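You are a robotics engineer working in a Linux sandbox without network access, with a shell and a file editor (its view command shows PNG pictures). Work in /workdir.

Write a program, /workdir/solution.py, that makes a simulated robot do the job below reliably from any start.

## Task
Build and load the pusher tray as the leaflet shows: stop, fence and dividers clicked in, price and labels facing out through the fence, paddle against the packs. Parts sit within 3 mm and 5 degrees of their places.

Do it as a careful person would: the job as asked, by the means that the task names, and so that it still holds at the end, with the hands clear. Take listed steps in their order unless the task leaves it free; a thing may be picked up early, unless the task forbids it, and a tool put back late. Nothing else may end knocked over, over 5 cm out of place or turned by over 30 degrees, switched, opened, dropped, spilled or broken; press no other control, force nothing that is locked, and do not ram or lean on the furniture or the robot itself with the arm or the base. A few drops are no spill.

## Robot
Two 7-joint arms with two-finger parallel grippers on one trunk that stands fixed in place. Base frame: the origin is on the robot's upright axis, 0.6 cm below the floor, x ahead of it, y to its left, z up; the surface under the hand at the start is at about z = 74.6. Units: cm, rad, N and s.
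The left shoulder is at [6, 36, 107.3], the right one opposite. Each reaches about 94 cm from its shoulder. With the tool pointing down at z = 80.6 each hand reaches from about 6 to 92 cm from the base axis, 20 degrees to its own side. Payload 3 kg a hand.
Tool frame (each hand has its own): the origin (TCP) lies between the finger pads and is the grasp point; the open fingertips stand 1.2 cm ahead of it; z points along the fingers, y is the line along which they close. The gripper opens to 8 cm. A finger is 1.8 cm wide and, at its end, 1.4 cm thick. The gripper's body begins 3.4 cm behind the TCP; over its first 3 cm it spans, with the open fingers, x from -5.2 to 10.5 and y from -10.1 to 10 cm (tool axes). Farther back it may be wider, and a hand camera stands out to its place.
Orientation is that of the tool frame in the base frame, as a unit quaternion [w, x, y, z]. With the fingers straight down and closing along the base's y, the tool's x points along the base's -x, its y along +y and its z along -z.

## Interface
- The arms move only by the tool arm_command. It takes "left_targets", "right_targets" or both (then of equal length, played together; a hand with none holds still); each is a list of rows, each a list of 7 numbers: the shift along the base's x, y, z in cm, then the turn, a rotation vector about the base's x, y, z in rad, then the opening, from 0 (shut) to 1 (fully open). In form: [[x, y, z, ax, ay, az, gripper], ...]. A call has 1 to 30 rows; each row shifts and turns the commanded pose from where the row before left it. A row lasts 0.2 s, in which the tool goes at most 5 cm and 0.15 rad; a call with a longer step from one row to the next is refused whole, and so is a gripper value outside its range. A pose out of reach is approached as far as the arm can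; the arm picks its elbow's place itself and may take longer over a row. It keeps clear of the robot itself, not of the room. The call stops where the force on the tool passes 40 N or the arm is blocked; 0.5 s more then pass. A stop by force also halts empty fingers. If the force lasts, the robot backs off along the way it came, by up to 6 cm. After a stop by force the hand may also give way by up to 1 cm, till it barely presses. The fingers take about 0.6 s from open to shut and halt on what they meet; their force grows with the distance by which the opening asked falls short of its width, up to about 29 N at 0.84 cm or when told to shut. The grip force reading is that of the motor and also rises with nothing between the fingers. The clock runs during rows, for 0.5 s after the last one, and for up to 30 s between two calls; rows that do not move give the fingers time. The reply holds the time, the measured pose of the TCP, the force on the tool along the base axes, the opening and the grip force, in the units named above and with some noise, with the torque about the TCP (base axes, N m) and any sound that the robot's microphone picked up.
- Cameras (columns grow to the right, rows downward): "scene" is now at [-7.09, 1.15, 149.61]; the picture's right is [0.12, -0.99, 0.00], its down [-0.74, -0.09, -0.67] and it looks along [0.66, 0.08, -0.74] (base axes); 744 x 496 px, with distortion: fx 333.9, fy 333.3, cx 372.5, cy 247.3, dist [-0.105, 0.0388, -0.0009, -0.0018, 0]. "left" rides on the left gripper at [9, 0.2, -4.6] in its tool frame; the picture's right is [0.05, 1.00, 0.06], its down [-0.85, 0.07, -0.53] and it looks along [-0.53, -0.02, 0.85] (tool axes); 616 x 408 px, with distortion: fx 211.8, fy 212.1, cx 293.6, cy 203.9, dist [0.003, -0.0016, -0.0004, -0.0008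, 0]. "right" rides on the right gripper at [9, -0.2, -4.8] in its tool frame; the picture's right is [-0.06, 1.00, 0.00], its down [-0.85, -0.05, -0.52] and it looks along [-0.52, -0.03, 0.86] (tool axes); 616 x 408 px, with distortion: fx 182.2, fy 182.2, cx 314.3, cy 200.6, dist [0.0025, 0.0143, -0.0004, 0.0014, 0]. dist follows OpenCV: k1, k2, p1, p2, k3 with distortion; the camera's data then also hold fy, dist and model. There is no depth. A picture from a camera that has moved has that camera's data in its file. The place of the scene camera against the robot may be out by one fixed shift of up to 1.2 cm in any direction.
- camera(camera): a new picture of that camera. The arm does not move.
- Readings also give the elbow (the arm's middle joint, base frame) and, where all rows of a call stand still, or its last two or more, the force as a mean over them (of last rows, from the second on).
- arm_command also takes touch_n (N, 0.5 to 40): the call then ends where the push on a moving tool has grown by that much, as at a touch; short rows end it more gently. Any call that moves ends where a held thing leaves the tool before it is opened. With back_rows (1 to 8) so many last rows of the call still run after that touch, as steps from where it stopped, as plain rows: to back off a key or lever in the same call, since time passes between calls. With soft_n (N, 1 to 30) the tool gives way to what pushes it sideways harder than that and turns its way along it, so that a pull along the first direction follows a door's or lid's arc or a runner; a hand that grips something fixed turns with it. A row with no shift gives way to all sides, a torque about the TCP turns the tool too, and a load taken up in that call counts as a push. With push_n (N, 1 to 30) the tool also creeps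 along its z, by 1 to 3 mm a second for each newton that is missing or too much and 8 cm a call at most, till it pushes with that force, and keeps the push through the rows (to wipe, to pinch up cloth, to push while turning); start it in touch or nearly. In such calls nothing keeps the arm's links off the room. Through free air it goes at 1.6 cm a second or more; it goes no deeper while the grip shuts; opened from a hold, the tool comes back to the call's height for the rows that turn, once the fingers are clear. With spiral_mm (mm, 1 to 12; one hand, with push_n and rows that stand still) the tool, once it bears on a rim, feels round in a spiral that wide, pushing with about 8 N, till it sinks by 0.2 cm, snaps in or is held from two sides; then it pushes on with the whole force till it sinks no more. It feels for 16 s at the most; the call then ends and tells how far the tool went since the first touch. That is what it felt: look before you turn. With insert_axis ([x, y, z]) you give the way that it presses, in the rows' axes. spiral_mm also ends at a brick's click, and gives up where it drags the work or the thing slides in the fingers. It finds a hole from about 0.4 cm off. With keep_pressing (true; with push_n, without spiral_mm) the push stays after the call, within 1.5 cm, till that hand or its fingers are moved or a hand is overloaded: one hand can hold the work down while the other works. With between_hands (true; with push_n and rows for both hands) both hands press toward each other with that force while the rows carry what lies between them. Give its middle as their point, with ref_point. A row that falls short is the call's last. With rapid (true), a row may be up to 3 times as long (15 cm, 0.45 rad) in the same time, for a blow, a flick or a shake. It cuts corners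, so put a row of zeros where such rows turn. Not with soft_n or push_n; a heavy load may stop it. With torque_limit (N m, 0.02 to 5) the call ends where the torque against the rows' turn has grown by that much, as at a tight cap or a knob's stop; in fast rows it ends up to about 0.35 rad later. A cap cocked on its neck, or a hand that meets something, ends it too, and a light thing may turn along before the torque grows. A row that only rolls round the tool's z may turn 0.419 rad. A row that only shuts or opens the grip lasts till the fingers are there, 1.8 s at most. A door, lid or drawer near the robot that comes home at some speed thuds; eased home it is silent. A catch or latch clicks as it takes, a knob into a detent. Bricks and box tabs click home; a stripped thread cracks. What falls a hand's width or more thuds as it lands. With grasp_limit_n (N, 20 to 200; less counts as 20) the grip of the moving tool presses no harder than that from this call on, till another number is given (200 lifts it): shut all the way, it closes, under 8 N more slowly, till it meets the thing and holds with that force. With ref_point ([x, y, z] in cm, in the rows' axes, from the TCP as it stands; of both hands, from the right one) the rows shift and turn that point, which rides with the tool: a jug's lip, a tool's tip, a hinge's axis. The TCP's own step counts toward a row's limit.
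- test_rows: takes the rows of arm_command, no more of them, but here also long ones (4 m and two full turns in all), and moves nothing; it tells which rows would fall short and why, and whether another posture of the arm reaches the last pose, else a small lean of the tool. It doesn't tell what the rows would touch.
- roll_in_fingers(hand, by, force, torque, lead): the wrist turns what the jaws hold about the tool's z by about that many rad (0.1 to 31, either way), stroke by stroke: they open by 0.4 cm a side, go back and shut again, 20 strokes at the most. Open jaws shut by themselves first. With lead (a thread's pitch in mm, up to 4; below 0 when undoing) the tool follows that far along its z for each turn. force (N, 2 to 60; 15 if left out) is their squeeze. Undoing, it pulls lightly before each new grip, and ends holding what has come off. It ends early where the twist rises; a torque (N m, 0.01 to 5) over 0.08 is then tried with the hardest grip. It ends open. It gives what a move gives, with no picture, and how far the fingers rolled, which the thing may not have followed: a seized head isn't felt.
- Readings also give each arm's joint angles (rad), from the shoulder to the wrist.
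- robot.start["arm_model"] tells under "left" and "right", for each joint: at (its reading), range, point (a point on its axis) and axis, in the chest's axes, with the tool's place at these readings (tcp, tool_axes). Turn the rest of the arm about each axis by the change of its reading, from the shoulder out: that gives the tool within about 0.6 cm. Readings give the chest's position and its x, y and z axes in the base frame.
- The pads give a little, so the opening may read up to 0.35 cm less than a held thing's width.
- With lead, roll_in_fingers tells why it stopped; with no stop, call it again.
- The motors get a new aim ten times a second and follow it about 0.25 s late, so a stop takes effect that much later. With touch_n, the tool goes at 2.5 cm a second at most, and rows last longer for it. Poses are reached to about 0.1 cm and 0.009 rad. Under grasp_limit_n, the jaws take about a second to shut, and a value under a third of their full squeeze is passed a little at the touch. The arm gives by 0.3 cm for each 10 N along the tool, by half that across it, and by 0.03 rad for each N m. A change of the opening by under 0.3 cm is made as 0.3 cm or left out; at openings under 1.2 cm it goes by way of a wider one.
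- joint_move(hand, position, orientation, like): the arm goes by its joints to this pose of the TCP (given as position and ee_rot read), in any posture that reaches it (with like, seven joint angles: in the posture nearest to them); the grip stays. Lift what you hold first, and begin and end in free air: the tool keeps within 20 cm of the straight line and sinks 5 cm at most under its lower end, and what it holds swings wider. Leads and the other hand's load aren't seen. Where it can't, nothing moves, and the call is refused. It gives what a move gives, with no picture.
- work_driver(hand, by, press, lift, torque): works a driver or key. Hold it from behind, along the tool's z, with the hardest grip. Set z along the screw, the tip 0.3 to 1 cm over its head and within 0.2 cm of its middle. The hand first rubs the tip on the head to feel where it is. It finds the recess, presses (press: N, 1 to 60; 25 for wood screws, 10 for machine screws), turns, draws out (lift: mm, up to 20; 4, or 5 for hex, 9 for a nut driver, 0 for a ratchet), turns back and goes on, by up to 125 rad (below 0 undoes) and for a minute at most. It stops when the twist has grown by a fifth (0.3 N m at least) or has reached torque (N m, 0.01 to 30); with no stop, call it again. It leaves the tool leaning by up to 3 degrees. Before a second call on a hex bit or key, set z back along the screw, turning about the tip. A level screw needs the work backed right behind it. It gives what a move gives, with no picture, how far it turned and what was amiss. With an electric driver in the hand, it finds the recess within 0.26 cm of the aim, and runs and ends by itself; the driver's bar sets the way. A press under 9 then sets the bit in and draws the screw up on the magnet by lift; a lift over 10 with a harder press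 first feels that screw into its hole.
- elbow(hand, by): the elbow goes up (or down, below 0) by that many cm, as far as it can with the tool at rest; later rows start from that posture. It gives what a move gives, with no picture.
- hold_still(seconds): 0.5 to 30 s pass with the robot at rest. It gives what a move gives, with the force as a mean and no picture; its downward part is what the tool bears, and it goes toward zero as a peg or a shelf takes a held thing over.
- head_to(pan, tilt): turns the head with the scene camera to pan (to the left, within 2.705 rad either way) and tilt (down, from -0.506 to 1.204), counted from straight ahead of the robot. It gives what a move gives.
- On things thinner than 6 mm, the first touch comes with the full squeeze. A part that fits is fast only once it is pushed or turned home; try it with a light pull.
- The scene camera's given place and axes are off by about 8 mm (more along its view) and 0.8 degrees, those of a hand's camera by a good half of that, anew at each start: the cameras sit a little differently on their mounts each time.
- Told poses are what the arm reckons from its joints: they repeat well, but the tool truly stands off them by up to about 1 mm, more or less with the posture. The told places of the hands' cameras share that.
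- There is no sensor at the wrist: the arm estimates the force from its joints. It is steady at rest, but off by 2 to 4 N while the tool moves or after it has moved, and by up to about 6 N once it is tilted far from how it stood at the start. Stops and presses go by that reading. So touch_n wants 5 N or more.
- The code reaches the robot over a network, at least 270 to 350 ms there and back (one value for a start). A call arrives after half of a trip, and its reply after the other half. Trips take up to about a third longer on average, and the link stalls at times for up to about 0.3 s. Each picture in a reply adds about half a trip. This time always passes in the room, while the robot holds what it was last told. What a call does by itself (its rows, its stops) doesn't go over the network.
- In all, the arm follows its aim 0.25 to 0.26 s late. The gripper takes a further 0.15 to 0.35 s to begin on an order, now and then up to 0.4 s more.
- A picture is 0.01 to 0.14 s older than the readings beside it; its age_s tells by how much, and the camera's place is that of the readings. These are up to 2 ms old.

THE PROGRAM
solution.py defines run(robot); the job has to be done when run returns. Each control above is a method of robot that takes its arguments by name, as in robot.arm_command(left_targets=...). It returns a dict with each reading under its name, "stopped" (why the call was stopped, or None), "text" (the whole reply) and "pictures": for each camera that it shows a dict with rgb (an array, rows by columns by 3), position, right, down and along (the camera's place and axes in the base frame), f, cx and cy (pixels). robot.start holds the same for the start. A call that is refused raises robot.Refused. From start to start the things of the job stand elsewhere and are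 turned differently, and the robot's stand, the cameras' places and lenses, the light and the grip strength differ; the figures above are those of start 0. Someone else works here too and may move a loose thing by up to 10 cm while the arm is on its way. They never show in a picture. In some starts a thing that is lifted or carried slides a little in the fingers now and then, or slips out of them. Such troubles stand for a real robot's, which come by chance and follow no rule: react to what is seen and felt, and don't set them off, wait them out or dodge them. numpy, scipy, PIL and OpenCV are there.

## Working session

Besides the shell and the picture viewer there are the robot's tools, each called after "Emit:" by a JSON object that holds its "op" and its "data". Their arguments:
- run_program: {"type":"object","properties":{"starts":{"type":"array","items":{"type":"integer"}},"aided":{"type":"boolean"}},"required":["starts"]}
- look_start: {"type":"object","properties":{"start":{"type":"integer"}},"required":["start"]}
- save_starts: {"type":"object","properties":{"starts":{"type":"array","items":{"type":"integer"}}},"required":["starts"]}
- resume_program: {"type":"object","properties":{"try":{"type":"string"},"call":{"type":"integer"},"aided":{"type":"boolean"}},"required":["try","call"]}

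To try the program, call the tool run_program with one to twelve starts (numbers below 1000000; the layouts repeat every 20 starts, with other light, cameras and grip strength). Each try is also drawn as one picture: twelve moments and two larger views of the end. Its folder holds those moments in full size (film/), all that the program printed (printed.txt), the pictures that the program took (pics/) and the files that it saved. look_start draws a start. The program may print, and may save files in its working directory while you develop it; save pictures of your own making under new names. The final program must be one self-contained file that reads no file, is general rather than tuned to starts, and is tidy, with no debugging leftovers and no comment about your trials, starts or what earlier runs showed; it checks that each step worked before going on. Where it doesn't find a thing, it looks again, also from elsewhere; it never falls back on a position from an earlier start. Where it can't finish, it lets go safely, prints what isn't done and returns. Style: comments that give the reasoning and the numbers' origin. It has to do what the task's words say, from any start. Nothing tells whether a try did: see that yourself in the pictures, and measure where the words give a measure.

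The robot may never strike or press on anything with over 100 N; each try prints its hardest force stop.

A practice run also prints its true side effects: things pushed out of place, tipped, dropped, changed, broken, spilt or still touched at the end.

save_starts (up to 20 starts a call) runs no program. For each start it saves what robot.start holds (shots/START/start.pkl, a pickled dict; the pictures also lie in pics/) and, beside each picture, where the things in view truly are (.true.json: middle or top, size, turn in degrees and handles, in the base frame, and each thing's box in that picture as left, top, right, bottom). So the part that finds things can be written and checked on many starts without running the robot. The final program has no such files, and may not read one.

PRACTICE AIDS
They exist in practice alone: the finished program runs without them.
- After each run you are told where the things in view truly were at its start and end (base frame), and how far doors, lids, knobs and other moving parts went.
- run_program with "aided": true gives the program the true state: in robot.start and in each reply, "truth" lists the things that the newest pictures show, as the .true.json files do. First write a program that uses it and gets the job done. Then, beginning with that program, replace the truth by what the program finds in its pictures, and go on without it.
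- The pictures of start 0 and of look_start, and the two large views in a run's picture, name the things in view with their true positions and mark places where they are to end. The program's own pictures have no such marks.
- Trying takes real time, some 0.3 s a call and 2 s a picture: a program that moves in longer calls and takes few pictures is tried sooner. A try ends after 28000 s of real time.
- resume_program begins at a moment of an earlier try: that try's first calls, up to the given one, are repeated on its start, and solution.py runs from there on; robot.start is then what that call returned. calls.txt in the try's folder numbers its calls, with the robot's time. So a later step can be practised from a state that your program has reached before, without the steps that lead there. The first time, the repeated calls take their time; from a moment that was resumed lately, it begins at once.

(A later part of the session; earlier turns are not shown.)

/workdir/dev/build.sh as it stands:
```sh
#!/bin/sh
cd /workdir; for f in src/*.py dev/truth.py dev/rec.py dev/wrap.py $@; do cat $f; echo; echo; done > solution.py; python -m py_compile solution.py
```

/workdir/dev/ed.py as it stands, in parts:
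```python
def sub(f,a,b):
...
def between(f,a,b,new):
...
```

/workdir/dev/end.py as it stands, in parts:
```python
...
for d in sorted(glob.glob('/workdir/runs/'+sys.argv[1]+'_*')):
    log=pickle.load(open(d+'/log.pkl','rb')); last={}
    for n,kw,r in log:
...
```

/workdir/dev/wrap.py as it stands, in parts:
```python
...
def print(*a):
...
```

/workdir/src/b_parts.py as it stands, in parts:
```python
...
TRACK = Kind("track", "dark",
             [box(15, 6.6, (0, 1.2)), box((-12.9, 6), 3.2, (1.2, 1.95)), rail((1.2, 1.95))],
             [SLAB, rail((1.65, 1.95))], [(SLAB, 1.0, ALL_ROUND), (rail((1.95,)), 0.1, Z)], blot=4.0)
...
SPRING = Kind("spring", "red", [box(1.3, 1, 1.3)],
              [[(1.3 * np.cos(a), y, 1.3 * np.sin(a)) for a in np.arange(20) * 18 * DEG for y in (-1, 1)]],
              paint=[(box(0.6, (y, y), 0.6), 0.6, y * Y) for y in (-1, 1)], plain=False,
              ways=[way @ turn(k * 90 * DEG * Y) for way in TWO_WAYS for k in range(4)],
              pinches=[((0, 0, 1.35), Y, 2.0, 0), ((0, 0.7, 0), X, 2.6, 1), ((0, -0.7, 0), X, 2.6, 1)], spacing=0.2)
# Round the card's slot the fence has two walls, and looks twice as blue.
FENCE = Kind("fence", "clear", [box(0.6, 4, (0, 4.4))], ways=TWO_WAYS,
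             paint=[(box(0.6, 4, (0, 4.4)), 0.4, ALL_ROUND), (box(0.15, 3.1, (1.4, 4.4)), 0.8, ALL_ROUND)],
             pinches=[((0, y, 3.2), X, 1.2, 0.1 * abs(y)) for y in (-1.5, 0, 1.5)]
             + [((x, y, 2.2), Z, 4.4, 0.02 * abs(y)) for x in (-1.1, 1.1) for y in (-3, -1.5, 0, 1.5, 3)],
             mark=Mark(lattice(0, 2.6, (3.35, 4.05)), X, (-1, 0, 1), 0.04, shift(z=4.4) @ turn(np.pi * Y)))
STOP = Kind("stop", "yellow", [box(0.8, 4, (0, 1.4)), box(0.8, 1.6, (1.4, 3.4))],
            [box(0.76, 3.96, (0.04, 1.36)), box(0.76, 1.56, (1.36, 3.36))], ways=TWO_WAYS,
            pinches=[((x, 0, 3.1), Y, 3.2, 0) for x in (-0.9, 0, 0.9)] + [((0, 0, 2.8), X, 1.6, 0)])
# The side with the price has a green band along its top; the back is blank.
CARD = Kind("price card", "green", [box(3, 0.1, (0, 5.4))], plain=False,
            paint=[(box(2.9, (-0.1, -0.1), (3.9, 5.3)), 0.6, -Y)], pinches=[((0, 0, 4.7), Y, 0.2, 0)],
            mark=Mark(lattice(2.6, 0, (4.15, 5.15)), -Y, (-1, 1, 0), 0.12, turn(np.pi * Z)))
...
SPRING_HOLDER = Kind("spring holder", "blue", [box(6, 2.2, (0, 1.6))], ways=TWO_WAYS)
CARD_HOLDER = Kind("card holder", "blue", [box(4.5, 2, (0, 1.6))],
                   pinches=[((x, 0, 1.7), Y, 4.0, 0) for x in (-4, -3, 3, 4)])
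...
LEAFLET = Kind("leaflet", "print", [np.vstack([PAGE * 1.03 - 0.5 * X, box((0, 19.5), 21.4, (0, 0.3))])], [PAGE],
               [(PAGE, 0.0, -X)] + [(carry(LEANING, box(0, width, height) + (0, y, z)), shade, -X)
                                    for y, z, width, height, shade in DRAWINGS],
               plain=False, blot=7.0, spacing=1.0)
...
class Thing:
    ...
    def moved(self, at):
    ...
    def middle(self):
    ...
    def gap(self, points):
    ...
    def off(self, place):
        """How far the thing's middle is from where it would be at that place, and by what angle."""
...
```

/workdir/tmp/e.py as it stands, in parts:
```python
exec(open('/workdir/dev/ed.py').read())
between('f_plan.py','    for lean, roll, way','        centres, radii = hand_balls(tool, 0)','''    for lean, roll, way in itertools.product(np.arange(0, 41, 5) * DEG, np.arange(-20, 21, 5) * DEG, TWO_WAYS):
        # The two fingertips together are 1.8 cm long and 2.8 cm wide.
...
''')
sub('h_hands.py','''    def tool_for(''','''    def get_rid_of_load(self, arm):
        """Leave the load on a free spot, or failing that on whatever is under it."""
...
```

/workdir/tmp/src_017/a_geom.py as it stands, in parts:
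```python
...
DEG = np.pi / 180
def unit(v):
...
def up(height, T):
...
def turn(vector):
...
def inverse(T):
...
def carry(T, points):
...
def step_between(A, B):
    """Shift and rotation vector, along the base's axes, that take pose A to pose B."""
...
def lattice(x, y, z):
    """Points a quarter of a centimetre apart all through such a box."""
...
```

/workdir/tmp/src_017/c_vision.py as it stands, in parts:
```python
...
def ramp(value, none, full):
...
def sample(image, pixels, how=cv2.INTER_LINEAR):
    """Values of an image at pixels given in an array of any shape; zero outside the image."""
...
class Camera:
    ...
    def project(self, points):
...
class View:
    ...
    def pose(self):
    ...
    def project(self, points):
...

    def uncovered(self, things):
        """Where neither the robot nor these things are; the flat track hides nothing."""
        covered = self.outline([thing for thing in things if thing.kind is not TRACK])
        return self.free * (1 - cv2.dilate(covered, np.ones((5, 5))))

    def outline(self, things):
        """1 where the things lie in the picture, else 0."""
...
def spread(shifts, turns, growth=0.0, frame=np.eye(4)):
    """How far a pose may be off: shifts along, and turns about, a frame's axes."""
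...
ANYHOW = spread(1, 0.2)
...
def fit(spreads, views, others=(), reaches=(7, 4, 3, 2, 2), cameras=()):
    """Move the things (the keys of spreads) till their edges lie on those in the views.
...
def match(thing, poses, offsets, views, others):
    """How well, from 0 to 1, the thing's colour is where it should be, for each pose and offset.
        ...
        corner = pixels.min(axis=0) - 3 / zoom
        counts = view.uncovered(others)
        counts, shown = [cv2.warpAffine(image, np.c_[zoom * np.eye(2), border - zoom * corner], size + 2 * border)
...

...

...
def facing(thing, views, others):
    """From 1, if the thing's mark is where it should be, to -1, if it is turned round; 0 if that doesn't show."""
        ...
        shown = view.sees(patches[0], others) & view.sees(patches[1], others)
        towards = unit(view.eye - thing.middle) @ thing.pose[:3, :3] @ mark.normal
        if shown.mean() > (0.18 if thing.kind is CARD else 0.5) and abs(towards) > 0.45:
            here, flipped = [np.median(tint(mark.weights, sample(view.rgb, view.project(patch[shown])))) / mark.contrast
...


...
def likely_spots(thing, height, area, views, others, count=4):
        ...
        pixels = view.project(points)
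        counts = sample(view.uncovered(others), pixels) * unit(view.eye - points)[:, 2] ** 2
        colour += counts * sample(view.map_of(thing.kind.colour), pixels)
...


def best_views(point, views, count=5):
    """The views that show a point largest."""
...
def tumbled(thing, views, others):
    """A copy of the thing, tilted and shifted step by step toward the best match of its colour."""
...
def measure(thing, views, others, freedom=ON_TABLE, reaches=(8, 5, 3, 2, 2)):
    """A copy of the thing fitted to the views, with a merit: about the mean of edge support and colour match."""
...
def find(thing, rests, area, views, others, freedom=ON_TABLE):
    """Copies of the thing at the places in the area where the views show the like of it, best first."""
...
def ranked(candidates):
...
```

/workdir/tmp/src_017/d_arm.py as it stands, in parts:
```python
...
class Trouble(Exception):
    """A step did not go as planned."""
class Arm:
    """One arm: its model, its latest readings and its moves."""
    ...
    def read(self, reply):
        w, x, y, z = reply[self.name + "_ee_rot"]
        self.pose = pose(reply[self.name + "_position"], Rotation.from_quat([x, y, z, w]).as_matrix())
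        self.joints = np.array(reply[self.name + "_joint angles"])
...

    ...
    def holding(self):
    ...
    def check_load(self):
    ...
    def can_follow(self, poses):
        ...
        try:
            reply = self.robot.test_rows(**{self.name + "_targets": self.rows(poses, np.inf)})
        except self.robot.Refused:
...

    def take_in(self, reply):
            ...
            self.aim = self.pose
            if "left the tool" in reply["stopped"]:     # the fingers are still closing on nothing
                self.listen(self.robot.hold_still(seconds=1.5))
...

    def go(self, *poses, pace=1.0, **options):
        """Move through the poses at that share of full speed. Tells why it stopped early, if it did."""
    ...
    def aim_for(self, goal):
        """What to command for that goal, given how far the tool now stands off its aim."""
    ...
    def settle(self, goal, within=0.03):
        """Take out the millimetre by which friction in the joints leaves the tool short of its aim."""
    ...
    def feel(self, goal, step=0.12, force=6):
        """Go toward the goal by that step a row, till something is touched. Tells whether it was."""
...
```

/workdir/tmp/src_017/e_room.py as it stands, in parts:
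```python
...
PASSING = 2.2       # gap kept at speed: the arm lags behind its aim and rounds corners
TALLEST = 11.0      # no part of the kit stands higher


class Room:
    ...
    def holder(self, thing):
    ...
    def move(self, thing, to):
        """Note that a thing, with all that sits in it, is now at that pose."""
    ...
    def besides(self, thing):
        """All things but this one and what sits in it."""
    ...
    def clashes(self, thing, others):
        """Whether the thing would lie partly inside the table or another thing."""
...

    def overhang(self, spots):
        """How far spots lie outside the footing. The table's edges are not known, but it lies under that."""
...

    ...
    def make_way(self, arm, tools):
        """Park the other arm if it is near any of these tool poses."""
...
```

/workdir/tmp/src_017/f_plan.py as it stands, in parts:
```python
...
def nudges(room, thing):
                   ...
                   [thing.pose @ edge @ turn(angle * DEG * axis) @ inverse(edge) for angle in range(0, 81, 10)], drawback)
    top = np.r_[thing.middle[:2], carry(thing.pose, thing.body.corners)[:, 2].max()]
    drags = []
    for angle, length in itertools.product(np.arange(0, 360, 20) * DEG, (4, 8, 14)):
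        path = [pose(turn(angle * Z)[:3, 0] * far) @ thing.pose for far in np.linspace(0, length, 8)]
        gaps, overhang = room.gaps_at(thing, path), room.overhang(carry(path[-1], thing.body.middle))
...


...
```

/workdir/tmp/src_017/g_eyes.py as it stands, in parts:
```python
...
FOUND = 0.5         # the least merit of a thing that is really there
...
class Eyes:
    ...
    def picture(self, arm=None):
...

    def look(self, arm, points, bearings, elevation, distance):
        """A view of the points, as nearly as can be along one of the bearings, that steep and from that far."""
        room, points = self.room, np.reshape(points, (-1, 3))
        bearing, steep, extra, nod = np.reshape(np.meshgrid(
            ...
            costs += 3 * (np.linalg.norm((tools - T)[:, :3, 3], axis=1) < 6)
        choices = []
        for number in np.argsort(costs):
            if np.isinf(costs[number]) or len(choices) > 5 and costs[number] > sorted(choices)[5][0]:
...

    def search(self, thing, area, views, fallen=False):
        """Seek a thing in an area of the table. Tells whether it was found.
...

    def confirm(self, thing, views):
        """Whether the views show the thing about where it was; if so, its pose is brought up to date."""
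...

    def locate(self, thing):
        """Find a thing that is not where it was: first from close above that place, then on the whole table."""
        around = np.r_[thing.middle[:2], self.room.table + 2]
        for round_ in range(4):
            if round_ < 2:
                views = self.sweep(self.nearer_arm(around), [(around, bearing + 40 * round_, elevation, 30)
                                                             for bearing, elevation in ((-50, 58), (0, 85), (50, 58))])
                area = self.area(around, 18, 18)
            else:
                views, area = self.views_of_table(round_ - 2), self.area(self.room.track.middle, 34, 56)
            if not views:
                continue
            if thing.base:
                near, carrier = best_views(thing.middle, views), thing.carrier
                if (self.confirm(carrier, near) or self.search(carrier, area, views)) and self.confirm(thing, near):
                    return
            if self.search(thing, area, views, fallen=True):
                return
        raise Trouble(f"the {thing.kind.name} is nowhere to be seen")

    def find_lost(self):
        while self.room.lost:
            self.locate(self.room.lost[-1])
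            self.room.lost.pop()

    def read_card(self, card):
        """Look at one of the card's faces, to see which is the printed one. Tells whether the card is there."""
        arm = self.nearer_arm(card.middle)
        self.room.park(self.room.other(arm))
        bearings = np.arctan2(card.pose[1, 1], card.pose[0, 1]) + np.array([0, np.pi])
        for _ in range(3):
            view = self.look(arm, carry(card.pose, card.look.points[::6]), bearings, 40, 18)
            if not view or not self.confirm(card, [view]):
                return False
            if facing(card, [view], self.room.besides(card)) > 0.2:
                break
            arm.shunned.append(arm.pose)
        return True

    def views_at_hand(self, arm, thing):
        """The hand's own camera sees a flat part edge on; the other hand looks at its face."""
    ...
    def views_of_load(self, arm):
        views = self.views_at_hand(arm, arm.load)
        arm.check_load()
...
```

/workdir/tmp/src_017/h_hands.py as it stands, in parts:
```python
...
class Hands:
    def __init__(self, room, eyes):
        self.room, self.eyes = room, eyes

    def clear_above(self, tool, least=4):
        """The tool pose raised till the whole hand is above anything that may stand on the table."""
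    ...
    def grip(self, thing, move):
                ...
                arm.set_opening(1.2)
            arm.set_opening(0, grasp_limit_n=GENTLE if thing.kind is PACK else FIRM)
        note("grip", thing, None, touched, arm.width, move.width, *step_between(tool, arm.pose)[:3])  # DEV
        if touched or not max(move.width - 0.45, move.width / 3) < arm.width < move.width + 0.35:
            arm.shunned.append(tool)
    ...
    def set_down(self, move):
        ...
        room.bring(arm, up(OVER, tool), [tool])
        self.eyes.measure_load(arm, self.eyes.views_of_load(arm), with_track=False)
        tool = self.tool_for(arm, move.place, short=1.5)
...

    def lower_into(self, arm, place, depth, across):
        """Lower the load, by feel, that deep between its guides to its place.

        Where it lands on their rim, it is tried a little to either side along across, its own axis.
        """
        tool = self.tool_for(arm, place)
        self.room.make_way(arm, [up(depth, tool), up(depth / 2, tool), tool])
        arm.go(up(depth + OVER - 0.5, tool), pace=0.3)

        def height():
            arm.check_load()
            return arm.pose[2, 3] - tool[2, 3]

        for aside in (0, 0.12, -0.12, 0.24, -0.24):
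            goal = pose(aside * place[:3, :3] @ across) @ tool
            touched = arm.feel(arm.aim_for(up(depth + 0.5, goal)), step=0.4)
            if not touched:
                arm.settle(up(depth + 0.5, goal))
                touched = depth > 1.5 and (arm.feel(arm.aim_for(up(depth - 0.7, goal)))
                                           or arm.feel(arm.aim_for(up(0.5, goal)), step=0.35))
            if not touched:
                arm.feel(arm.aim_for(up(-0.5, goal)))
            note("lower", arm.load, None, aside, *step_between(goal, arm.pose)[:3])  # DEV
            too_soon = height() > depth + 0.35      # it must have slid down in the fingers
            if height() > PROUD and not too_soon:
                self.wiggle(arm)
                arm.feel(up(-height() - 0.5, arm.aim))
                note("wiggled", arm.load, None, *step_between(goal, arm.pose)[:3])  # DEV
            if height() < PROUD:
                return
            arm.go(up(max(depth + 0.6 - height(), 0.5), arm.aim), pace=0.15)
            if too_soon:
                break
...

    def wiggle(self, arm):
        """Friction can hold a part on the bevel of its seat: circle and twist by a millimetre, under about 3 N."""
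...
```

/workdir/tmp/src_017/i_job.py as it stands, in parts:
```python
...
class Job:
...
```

View /workdir/tmp/m.png

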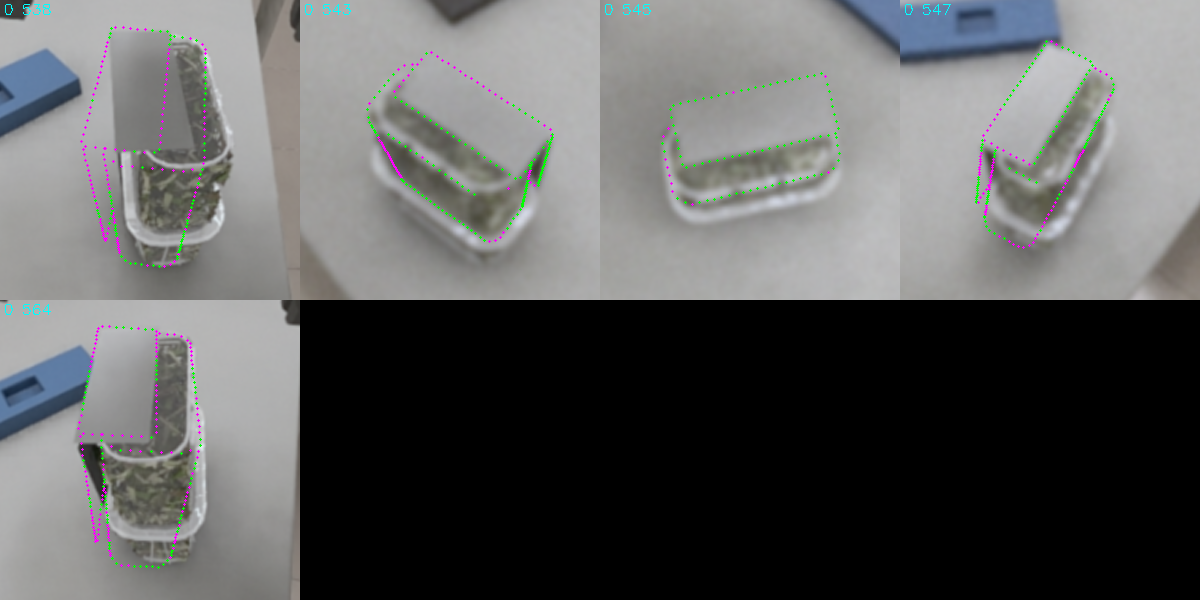

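```bash
cd /workdir && cat dev/ed.py && cat > tmp/e40.py <<'E'
exec(open('/workdir/dev/ed.py').read())
# ---- eyes: more views when in doubt
sub('g_eyes.py','''    def look(self, arm, points, bearings, elevation, distance):
        """A view of the points, as nearly as can be along one of the bearings, that steep and from that far."""
''','''    def look(self, arm, points, bearings, elevation, distance, unlike=()):
        """A view of the points, as nearly as can be along one of the bearings, that steep and from that far.

        It is taken from another side than the views given as unlike.
        """
''')
sub('g_eyes.py','''        choices = []
        for number in np.argsort(costs):''','''        for view in unlike:
            costs += 8 * ramp(np.linalg.norm(sight - unit(points.mean(axis=0) - view.eye), axis=1), 0.9, 0.3)
        choices = []
        for number in np.argsort(costs):''')
s=open('/workdir/src/g_eyes.py').read()
s=s[:s.index('    def views_at_hand(')]+'''    def watch(self, arm, thing, unlike=()):
        """A hand's own camera sees a flat part edge on; so the other hand looks at its face, if it can."""
        bearings = np.arctan2(arm.pose[1, 1], arm.pose[0, 1]) + np.array([25, -25, 155, -155]) * DEG
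        points = carry(thing.pose, thing.look.points[::max(1, len(thing.look.points) // 30)])
        view = self.look(self.room.other(arm), points, bearings, 35, 22, unlike)
        if arm.load:
            arm.check_load()
        return [view] if view else []

    def views_at_hand(self, arm, thing):
        return self.watch(arm, thing) + [self.picture(arm)]

    def fit_load(self, arm, start, give, views, with_track=False):
        """Copies of the load and the track, fitted to the views; the load may slide by about give from its start."""
        load, track = arm.load.moved(start), self.room.track.moved(self.room.track.pose)
        turning = give / 4 * (load.kind is not SPRING)      # it is round, so that its turn neither shows nor matters
        slip = spread((give, 0.05, give), (0.015, turning, 0.015), frame=arm.pose)
        slip[:3, 3:6] = np.cross(slip[3:6, 3:6].T, (start - arm.pose)[:3, 3]).T     # it turns about the pads
        others = [t for t in self.room.things[1:] if t is not arm.load]
        fit({load: slip, track: TRACK_FREEDOM} if with_track else {load: slip}, views, others, (7, 4, 3, 2, 2))
        return load, track

    def likeliest_slide(self, arm, unmoved, views):
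        """A copy of the load where it best fits the views if it has slid away from the unmoved pose."""
        load = arm.load
        turned = [arm.pose @ turn(angle * (load.kind is not SPRING) * Y) @ arm.hold for angle in np.arange(-15, 16) * 6 * DEG]
        # Its colour finds it from far off; its edges, from within half a centimetre.
        offsets = lattice(3, 0, 3) @ arm.pose[:3, :3].T
        scores = match(load, turned, offsets, views, self.room.things[1:])
        number, offset = np.unravel_index(scores.argmax(), scores.shape)
        starts = [pose(offsets[offset]) @ turned[number]]
        starts += [pose(arm.pose[:3, :3] @ (0.9 * x, 0, 0.9 * z)) @ T for x in range(-2, 3) for z in range(-2, 3)
                   for T in (turned[15:16] if (x + z) % 2 else turned[13:18:2])]
        fits = [self.fit_load(arm, T, 0.45, views)[0] for T in starts]
        return max(fits, key=lambda slid: slid.support * np.greater(slid.off(unmoved.pose), (0.35, 5 * DEG)).any())

    def measure_load(self, arm, views, with_track):
        """See how the load sits in the fingers, in which it may have slid. Tells whether it was seen.

        While that is in doubt, views from other sides are added. The track is measured in the same
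        views, so that errors of the cameras' poses cancel.
        """
        room, load = self.room, arm.load
        for count in range(1, 4):
            unmoved = self.fit_load(arm, load.pose, 0.15, views)[0]
            slid = self.likeliest_slide(arm, unmoved, views)
            lead = unmoved.support + 0.06 / count - slid.support        # most loads don't slide
            seen = unmoved if lead > 0 else slid
            note("weigh", load, seen, unmoved.support, slid.support, len(views))  # DEV
            if count == 3 or seen.support > 0.52 and (lead > 0.1 or lead < -0.1 and count > 1):
                break
            views += self.watch(arm, load, views)
        seen, track = self.fit_load(arm, seen.pose, 0.15, views, with_track)
        note("load", load, seen, unmoved.support, track.support if with_track else 0)  # DEV
        if seen.support < SUPPORTED or with_track and track.support < SUPPORTED:
            return False
        if load.kind is CARD and facing(seen, views, room.besides(load)) < -0.2:
            seen.pose = seen.pose @ CARD.mark.flip
        arm.hold = inverse(arm.pose) @ seen.pose
        room.move(load, seen.pose)
        room.move(room.track, track.pose)
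        return True
'''
s=s.replace("scores = match(load, turned, offsets, views, self.room.things[1:])","scores = match(load, turned, offsets, views, [t for t in self.room.things if t is not load])")
open('/workdir/src/g_eyes.py','w').write(s)
h=open('/workdir/src/h_hands.py').read()
h=h.replace('views_of_load(arm)','views_at_hand(arm, arm.load)'); open('/workdir/src/h_hands.py','w').write(h)
# ---- search
between('g_eyes.py','    def search(self','    def confirm(self','''    def search(self, thing, area, views, fallen=False, least=FOUND):
        """Seek a thing in an area of the table. Tells whether it was found, with at least that merit.

        Mostly it lies on its usual face; else on another; and if it fell, maybe on or against other things.
        """
        room, rests = self.room, thing.kind.rests
        usual = rests[int(thing.kind in (FENCE, STOP))]
        others = room.besides(thing)
        found = find(thing, [usual], area, views, others)
        if thing.kind is not TRACK and (fallen or not found or found[0].merit < 0.6):
            for rest in rests:
                for candidate in find(thing, [rest], area, views, others) if rest is not usual else ():
                    candidate.merit -= 0 if fallen else 0.1
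                    found.append(candidate)
        if fallen and thing.kind is not TRACK:
            raised = [candidate for rest in rests for candidate in find(thing, [rest], area + LOW * Z, views, others)]
            for candidate in ranked(found)[:5] + ranked(raised)[:3]:
                for start in (candidate, tumbled(candidate, views, others)):
                    tilted = measure(start, views, others, ANYHOW)
                    tilted.merit -= 0.03 if room.propped(tilted, others) else 0.2   # a freer fit is always a little better
                    found.append(tilted)
        for candidate in found:     # what fell may have gone into a socket, which the shapes leave out
            candidate.merit -= room.clashes(candidate, others) * (0.08 if fallen else 1)
            candidate.merit += 0.02 * fallen * candidate.pose[2, :3] @ thing.pose[2, :3]     # in doubt, the same side is up
        best = next(iter(ranked(found)), None)
        note("search", thing, best)  # DEV
        if not best or best.merit < least:
            return False
        thing.base = None
        room.move(thing, best.pose)
        return True

''')
between('g_eyes.py','    def locate(self','    def read_card(self','''    def locate(self, thing):
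        """Find a thing that is not where it was: first from close above that place, then on the whole table.

        Gives the views in which it was found.
        """
        around = np.r_[thing.middle[:2], self.room.table + 2]
        for round_ in range(4):
            if round_ < 2:
                views = self.sweep(self.nearer_arm(around), [(around, bearing + 40 * round_, elevation, 28) for bearing, elevation
                                                             in ((-60, 50), (0, 85), (0, 42), (60, 50))])
                area = self.area(around, 18, 18)
            else:
                views, area = self.views_of_table(round_ - 2), self.area(self.room.track.middle, 34, 56)
            if not views:
                continue
            if thing.base:
                near, carrier = best_views(thing.middle, views), thing.carrier
                if (self.confirm(carrier, near) or self.search(carrier, area, views)) and self.confirm(thing, near):
                    return views
            # Of the spring's colour there is only its hub to see.
            if self.search(thing, area, views, fallen=True, least=FOUND - 0.08 * (thing.kind is SPRING) - 0.02 * round_):
                return views
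        raise Trouble(f"the {thing.kind.name} is nowhere to be seen")

    def find_lost(self):
        """Find what has gone astray, and see whether it has shoved its neighbours."""
        room, done = self.room, []
        while room.lost:
            thing = room.lost[-1]
            views = self.locate(thing)
            done.append(thing)
            for other in room.besides(thing):
                loose = not other.base and not room.holder(other) and other.kind is not LEAFLET
                if loose and other not in done and other.gap(thing.middle) < thing.body.radius + 5:
                    if not self.confirm(other, views):
                        room.lost.append(other)
            room.lost = [other for other in room.lost if other not in done]

''')
sub('e_room.py','''    def overhang(self, spots):''','''    def propped(self, thing, others):
        """Whether one of the others is near enough to hold the thing off the table."""
        return min(other.gap(carry(thing.pose, thing.body.points)).min() for other in others) < 0.5

    def overhang(self, spots):''')
sub('e_room.py','''TALLEST = 11.0      # no part of the kit stands higher
''','''TALLEST = 11.0      # no part of the kit stands higher
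LOW = 1.6           # about the height of the track and the holders, on which a falling part may stay
''')
# ---- vision
sub('c_vision.py','''    def uncovered(self, things):
        """Where neither the robot nor these things are; the flat track hides nothing."""
        covered = self.outline([thing for thing in things if thing.kind is not TRACK])
''','''    def uncovered(self, things, colour):
        """Where neither the robot nor these things are. Flat things hide nothing, unless they pass for that colour."""
        flat = ["dark"] if colour in ("blue", "clear", "dark", "print") else ["dark", "blue"]
        covered = self.outline([thing for thing in things if thing.kind.colour not in flat])
''')
sub('c_vision.py','counts = view.uncovered(others)','counts = view.uncovered(others, thing.kind.colour)')
sub('c_vision.py','sample(view.uncovered(others), pixels)','sample(view.uncovered(others, thing.kind.colour), pixels)')
sub('g_eyes.py','view.uncovered(others)','view.uncovered(others, thing.kind.colour)')
sub('c_vision.py','''        towards = unit(view.eye - thing.middle) @ thing.pose[:3, :3] @ mark.normal
''','''        if thing.kind is FENCE:     # it takes on the tint of what lies behind it
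            shown &= sample(view.outline(others), view.project(np.array(patches))).max(axis=0) == 0
        towards = unit(view.eye - thing.middle) @ thing.pose[:3, :3] @ mark.normal
''')
# ---- parts
sub('b_parts.py','''pinches=[((0, 0, 1.35), Y, 2.0, 0), ((0, 0.7, 0), X, 2.6, 1), ((0, -0.7, 0), X, 2.6, 1)], spacing=0.2)''',
'''pinches=[((0, 0, 1.35), Y, 2.0, 0)] + [((0, y, z), X, 2.6, 1) for y in (-0.8, 0.8) for z in (-0.7, 0, 0.7)],
              spacing=0.2)''')
sub('b_parts.py','''pinches=[((0, y, 3.2), X, 1.2, 0.1 * abs(y)) for y in (-1.5, 0, 1.5)]''','''pinches=[((0, y, z), X, 1.2, 0.1 * abs(y)) for y in (-1.5, 0, 1.5) for z in (1.2, 3.2)]''')
# ---- plan
sub('f_plan.py','''    top = np.r_[thing.middle[:2], carry(thing.pose, thing.body.corners)[:, 2].max()]
    drags = []
    for angle, length in itertools.product(np.arange(0, 360, 20) * DEG, (4, 8, 14)):
''','''    heights = carry(thing.pose, thing.body.corners)[:, 2]
    top, drags = np.r_[thing.middle[:2], heights.max()], []
    lengths = (4,) if room.propped(thing, room.besides(thing)) else (4, 8, 14)      # what it lies on may come along
    for angle, length in itertools.product(np.arange(0, 360, 20) * DEG, lengths):
''')
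# ---- hands
between('h_hands.py','    def lower_into(self','    def wiggle(self','''    def lower_into(self, arm, place, depth, across):
        """Lower the load, by feel, that deep between its guides to its place.

        If it has landed on their rim more than once, it is tried a little aside along across, its own axis.
        """
        load = arm.load
        aside = (0, 0, 0.12, -0.12, 0.24, -0.24)[self.misses[load] % 6]
        tool = pose(aside * place[:3, :3] @ across) @ self.tool_for(arm, place)
        self.room.make_way(arm, [up(depth, tool), up(depth / 2, tool), tool])
        arm.go(up(depth + OVER - 0.5, tool), pace=0.3)

        def height():
            arm.check_load()
            return arm.pose[2, 3] - tool[2, 3]

        touched = arm.feel(arm.aim_for(up(depth + 0.5, tool)), step=0.4)
        if not touched:
            arm.settle(up(depth + 0.5, tool))
            touched = depth > 1.5 and (arm.feel(arm.aim_for(up(depth - 0.7, tool)))
                                       or arm.feel(arm.aim_for(up(0.5, tool)), step=0.35))
        touched = touched or arm.feel(arm.aim_for(up(-0.8, tool)))
        note("lower", load, None, aside, *step_between(tool, arm.pose)[:3], touched)  # DEV
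        if PROUD < height() < depth + 0.35:     # any higher, it must have slid down in the fingers
            self.wiggle(arm)
            arm.feel(up(-height() - 0.5, arm.aim))
            note("wiggled", load, None, *step_between(tool, arm.pose)[:3])  # DEV
        if not -0.35 < height() < PROUD:
            self.misses[load] += 1
            arm.go(up(max(depth + 0.6 - height(), 0.5), arm.aim), pace=0.15)
            raise Trouble(f"the {load.kind.name} does not go into its seat")

''')
sub('h_hands.py','''        self.room, self.eyes = room, eyes
''','''        self.room, self.eyes = room, eyes
        self.misses = collections.Counter()     # how often each part has not gone into its seat
''')
E
python tmp/e40.py && sh dev/build.sh && grep -h ' lower ' runs/01[578]_*/notes.txt | awk '{k=$4; print k, $NF}' | sort -k1,1 -k2,2n | awk '{if($1!=k){if(k)print k,lo,lo2,hi; k=$1; lo=$2; n=0}; n++; if(n==2)lo2=$2; hi=$2} END{print k,lo,lo2,hi}'; grep -h ' grip ' runs/01[578]_*/notes.txt | sed 's/price card/card/; s/card holder/holder/' | awk '$5==0{printf "%s %.2f\n",$4,$6-$7}' | sort -k1,1 -k2,2n | awk '{if($1!=k){if(k)print k,lo,h2,hi; k=$1; lo=$2}; h2=hi; hi=$2} END{print k,lo,h2,hi}'
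```

```text
def sub(f,a,b):
    f='/workdir/src/'+f; s=open(f).read(); assert s.count(a)==1,(f,a[:60],s.count(a)); open(f,'w').write(s.replace(a,b))
def between(f,a,b,new):
    f='/workdir/src/'+f; s=open(f).read(); assert s.count(a)==1,(f,a[:60],s.count(a)); i=s.index(a); j=s.index(b,i) if b else len(s); open(f,'w').write(s[:i]+new+s[j:])
divider 0.01 0.03 0.67
fence 0.11 0.11 1.53
pack -0.07 -0.05 0.66
paddle -0.09 -0.08 0.11
price -0.04 -0.01 2.85
spring -0.61 0.10 0.33
stop 0.03 0.05 0.55
card -0.04 0.01 0.01
divider 0.01 0.08 0.08
fence -0.09 0.01 0.01
holder -0.06 -0.04 -0.04
pack -0.03 0.09 0.25
paddle -0.08 0.02 0.02
spring -0.09 -0.06 -0.05
stop -0.10 -0.04 0.00
```

```bash
cd /workdir && python - <<'E'
exec(open('dev/ed.py').read())
sub('h_hands.py','''        if not -0.35 < height() < PROUD:
''','''        if height() > PROUD or height() < -0.35 and self.misses[load] < 2:
''')
sub('h_hands.py','arm.width < move.width + 0.35','arm.width < move.width + 0.2')
import pickle,glob,numpy as np
np.set_printoptions(precision=1,suppress=True)
for d in sorted(glob.glob('runs/01[1-8]_*')):
    try: calls=[l for l in pickle.load(open(d+'/log.pkl','rb')) if l[0]!='test_rows']
    except Exception: continue
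    for i,(n,kw,x) in enumerate(calls):
        if 'grasp_limit_n' in kw: g=i
        if 'left the tool' in (x.get('stopped') or ''):
            h='left' if 'left_targets' in calls[g][1] else 'right'
            print(d[5:],i,n,i-g,'dt %.1f'%(x['time']-calls[g][2]['time']),np.subtract(x[h+'_position'],calls[g][2][h+'_position']),calls[g][2][h+'_width'])
E
```

```text
011_start0 55 arm_command 1 dt 1.6 [-0.   0.   3.5] 0.34
011_start0 73 joint_move 2 dt 5.3 [-12.9  10.5   3.7] 0.34
011_start0 159 arm_command 1 dt 1.8 [ 0.  -0.1  3.5] 4.26
011_start2 60 arm_command 3 dt 6.6 [0.  0.  9.1] 0.39
012_start0 152 arm_command 5 dt 9.9 [-0.9 34.5  3. ] 1.18
012_start2 59 arm_command 1 dt 1.9 [-0.  -0.   3.4] 0.39
012_start2 214 arm_command 1 dt 1.7 [-0.   0.   3.5] 4.24
012_start2 337 arm_command 4 dt 10.5 [10.1 11.2  9.3] 3.04
012_start6 148 joint_move 3 dt 4.6 [-0.   0.  16.6] 4.64
012_start7 422 joint_move 3 dt 6.6 [ 2.  -9.3 17.5] 4.73
015_start16 344 arm_command 1 dt 2.0 [0.  0.  3.5] 0.65
015_start17 224 arm_command 2 dt 4.0 [-0.  -0.  16.5] 1.15
015_start17 244 arm_command 1 dt 1.8 [-0.   0.   3.3] 4.17
018_start0 152 arm_command 5 dt 9.3 [ 17.8 -45.2  10.8] 4.27
018_start17 164 arm_command 2 dt 3.1 [ 0.  -0.   9.5] 1.85
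018_start2 60 arm_command 2 dt 3.5 [ 0.   0.  12.5] 0.32
018_start6 109 arm_command 2 dt 3.9 [-0.  -0.  15.6] 4.91
```

```bash
cd /workdir && cat > dev/drop.py <<'E'
# dev only: lets loads fall, to practise the recovery
LIMIT=3800; P_DROP={'price card':0,'card holder':0,'pack':.6,'divider':.7}; P_ELSE=.35; MOST=1
_ti=Arm.take_in; _gr=Hands.grip; _D={'n':collections.Counter()}
def _g(self,thing,move):
    ok=_gr(self,thing,move)
    rng=_D.setdefault('rng',np.random.default_rng(int(abs(self.room.track.pose[0,3]*1e4))))
    move.arm.drop_in=None
    if ok and _D['n'][thing]<MOST and rng.random()<P_DROP.get(thing.kind.name,P_ELSE): move.arm.drop_in=int(rng.choice([1,2,2,3,3,4]))
    return ok
def _t(self,reply):
    s=_ti(self,reply)
    if not s and self.holding() and getattr(self,'drop_in',None):
        self.drop_in-=1
        if not self.drop_in:
            _D['n'][self.load]+=1; print('INJECT',self.load.kind.name,np.round(self.load.middle,1))
            self.robot.arm_command(**{self.name+'_targets':[[0]*6+[min(1,(self.width+.5)/8)]]})
            self.listen(self.robot.arm_command(**{self.name+'_targets':[[0]*7]*4})); self.listen(self.robot.hold_still(seconds=1))
            self.aim=self.pose; return 'injected drop'
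    return s
Hands.grip=_g; Arm.take_in=_t
E
sh dev/build.sh dev/drop.py; cat tmp/t7.py | head -30; OMP_NUM_THREADS=1 timeout 500 python tmp/t7.py 2>&1 | tail -22 | cut -c1-170
```

```text
exec(open('/workdir/dev/lib.py').read())
from multiprocessing import Pool
PACK_SEATS=[shift(x,0,LANE_FLOOR)@FACING_OUT for x in (-10.85,-6.08,-1.3)]
def one(n):
    class R: start=pickle.load(open(f'/workdir/shots/{n}/start.pkl','rb'))
    arms=[Arm(R,a,None) for a in('left','right')]
    for a in arms: a.shunned=[]
    things,s,z=layout(n); room=Room(arms,z); room.things=things; room.unseen=0
    tr=room.of_kind(TRACK)[0]
    if not room.of_kind(LEAFLET): things.append(Thing(LEAFLET,1,pose(tr.pose[:3,3]+21*X)))
    room.footing=np.vstack([carry(t.pose,t.body.corners) for t in things]); room.footing[:,2]=z
    room.of_kind(CARD)[0].base=room.of_kind(CARD_HOLDER)[0]
    out='%2d s%.2f'%(n,s); t0=time.time()
    pk=room.of_kind(PACK); dv=room.of_kind(DIVIDER); loose=list(pk); one=lambda k:room.of_kind(k)[0]
    for th,seat,after in [(one(PADDLE),PADDLE_ENTRY,PADDLE_SEAT),(one(SPRING),PADDLE_SEAT@SPRING_IN_PADDLE,None),(one(FENCE),FENCE_SEAT,None),(one(STOP),STOP_SEAT,None),(one(CARD),CARD_SEAT,None),(dv[0],DIVIDER_SEATS[0],None),(dv[1],DIVIDER_SEATS[1],None),(pk[0],PACK_SEATS[0],None),(pk[1],PACK_SEATS[2],None),(pk[2],shift(z=1.9)@PACK_SEATS[1],PACK_SEATS[1])]:
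        out+=' '+th.kind.name[-6:][:3]+':'
        for i in range(7):
            try:
                m=plan(room,th,[tr.pose@tr.sized(seat)@w for w in th.kind.ways],0,[p for p in loose if p is not th])
                if not m: raise Trouble()
                if m.blockers:
                    b=m.blockers[0]; pl=room.resting_places(b); m=plan(room,b,pl,[room.crowding(b,T) for T in pl]); b.pose=m.place; out+='[%s%.0f]'%(m.arm.name[0],plan.cost[0]); continue
            except Trouble:
                out+='FAIL'
                if th.kind is not CARD: break
                m=plan(room,th.base,*handing_places(room,th,tr.pose@tr.sized(seat)),loose); room.move(th.base,m.place); out+='<%s%.0f %d>'%(m.arm.name[0],plan.cost[0],len(m.blockers)); continue
            ln=[np.degrees(np.arccos(np.clip(-T[2,2],-1,1))) for T in(th.pose@m.grasp,m.place@inverse(m.hold))]
            out+=m.arm.name[0].upper()+'%.0f'%plan.cost[0]+('(%.0f,%.0f)'%tuple(ln) if max(ln)>8 else '')+('~%.0f'%(apart(m.grasp,inverse(m.hold))[1]/DEG) if th.kind is CARD else ''); th.pose=m.place
            if m.final: break
        if th in loose: loose.remove(th)
 0 s0.98 pad:R0 spr:R2 fen:R11(25,65)R3(60,30) sto:R9R4(30,60) e c:L1~0 ivi:R1 ivi:R1 pac:L0 pac:L0 pac:L1(10,10) 6s
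 1 s0.97 pad:R0 spr:L2 fen:L10(50,40)R2(50,40) sto:R4(45,45) e c:R1~0 ivi:R1(15,15) ivi:L1 pac:L0 pac:L0 pac:L1 3s
 2 s0.98 pad:L0 spr:R2 fen:R14(20,70)R4(70,20) sto:R12(15,15)R5(55,35) e c:R1~0 ivi:L1 ivi:L1 pac:L0 pac:L0 pac:L1 15s
 3 s1.07 pad:R1(10,10) spr:L5(45,45) fen:L14(40,50)R3(70,20) sto:R7(45,45)R1 e c:FAIL<l3 0>R1~0 ivi:L1 ivi:R1(10,10) pac:L2(35,35) pac:L0 pac:R1 17s
 4 s1.07 pad:L1 spr:L2 fen:R11(25,65)R4(70,20) sto:R12R7(50,40)R1(10,10) e c:L1~0 ivi:R1 ivi:L1 pac:L0 pac:L0 pac:R1 10s
 5 s1.02 pad:R0 spr:R4(35,35) fen:L11(35,55)L3(45,45) sto:R3(20,70) e c:[r0]R4(30,30)~0 ivi:R1 ivi:L1 pac:R0 pac:R0 pac:L1 11s
 6 s1.07 pad:R0 spr:[l0]L1 fen:R9(35,55)R2(60,30) sto:R3(50,40) e c:[r0]R1~0 ivi:L1 ivi:R1(15,15) pac:R0 pac:L0 pac:L1 9s
 7 s1.03 pad:R0 spr:L2 fen:R10(35,55)R3(70,20) sto:R7(20,70) e c:L1~0 ivi:L1 ivi:L1 pac:L0 pac:R0 pac:L1 6s
 8 s0.94 pad:L0 spr:L2 fen:R10(30,60)L3(30,60) sto:R9L3(35,55) e c:L1~0 ivi:R1 ivi:L2(15,15) pac:L0 pac:L0 pac:L1 8s
 9 s1.06 pad:L0 spr:L2 fen:R10(45,45)L3(70,20) sto:R7(30,60)L1 e c:[l1]L1~0 ivi:R1 ivi:R1 pac:L0 pac:R0 pac:R1 8s
10 s0.95 pad:L0 spr:R7(55,55) fen:L10(50,40)L3(50,40) sto:R9(25,65)L1 e c:L1~0 ivi:L1 ivi:R1 pac:R0 pac:L0 pac:L1 9s
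11 s1.04 pad:L0 spr:L1 fen:R11(25,65)R3(55,35) sto:R11R6(35,55) e c:R1~0 ivi:R1 ivi:L1 pac:L0 pac:L0 pac:L1 7s
12 s0.99 pad:R0 spr:R2 fen:R12(50,40)L5(55,35) sto:R6(20,70) e c:L6(21,20)~5 ivi:L1 ivi:L1 pac:L0 pac:L0 pac:L1 8s
13 s0.94 pad:L0 spr:L3 fen:R12(50,40)L5(45,45) sto:L13(35,35)R4(35,55) e c:L1~0 ivi:R1(10,10) ivi:L1 pac:L0 pac:L0 pac:R1 6s
14 s1.04 pad:L0 spr:R3(15,15) fen:R11(30,60)L3(45,45) sto:R6(45,45) e c:L15(25,20)~15 ivi:L1 ivi:L1 pac:L0 pac:R0 pac:L1 8s
15 s1.06 pad:L0 spr:L2 fen:L9(35,55)L2(45,45) sto:R4(50,40) e c:L1~0 ivi:R1 ivi:L1 pac:R0 pac:L2(20,20) pac:L1 6s
16 s0.99 pad:L0 spr:R2 fen:R11(25,65)R4(70,20) sto:[r0]R4(50,40) e c:L1~0 ivi:L1(10,10) ivi:R1(10,10) pac:R0 pac:R0 pac:L1 8s
17 s0.96 pad:L5(15,15)R0 spr:[r0]R2 fen:L11(45,45)R3(55,35) sto:R9(25,65)R1 e c:R1~0 ivi:R1 ivi:R1 pac:R0 pac:L1(20,20) pac:L2(25,25) 11s
18 s1.00 pad:R0 spr:[l9]R2 fen:R9(35,55)R2(65,25) sto:L15(15,15)R9(50,40)R2(25,25) e c:FAIL<l9 1>R1~0 ivi:R1(10,10) ivi:R1 pac:L3(40,40) pac:R0 pac:L3(25,25) 12s
19 s1.05 pad:R0 spr:R2(10,10) fen:R15(35,55)[l0]R2(70,20) sto:R3(50,40) e c:R1~0 ivi:L1 ivi:L1 pac:L0 pac:L0 pac:L1 8s
```

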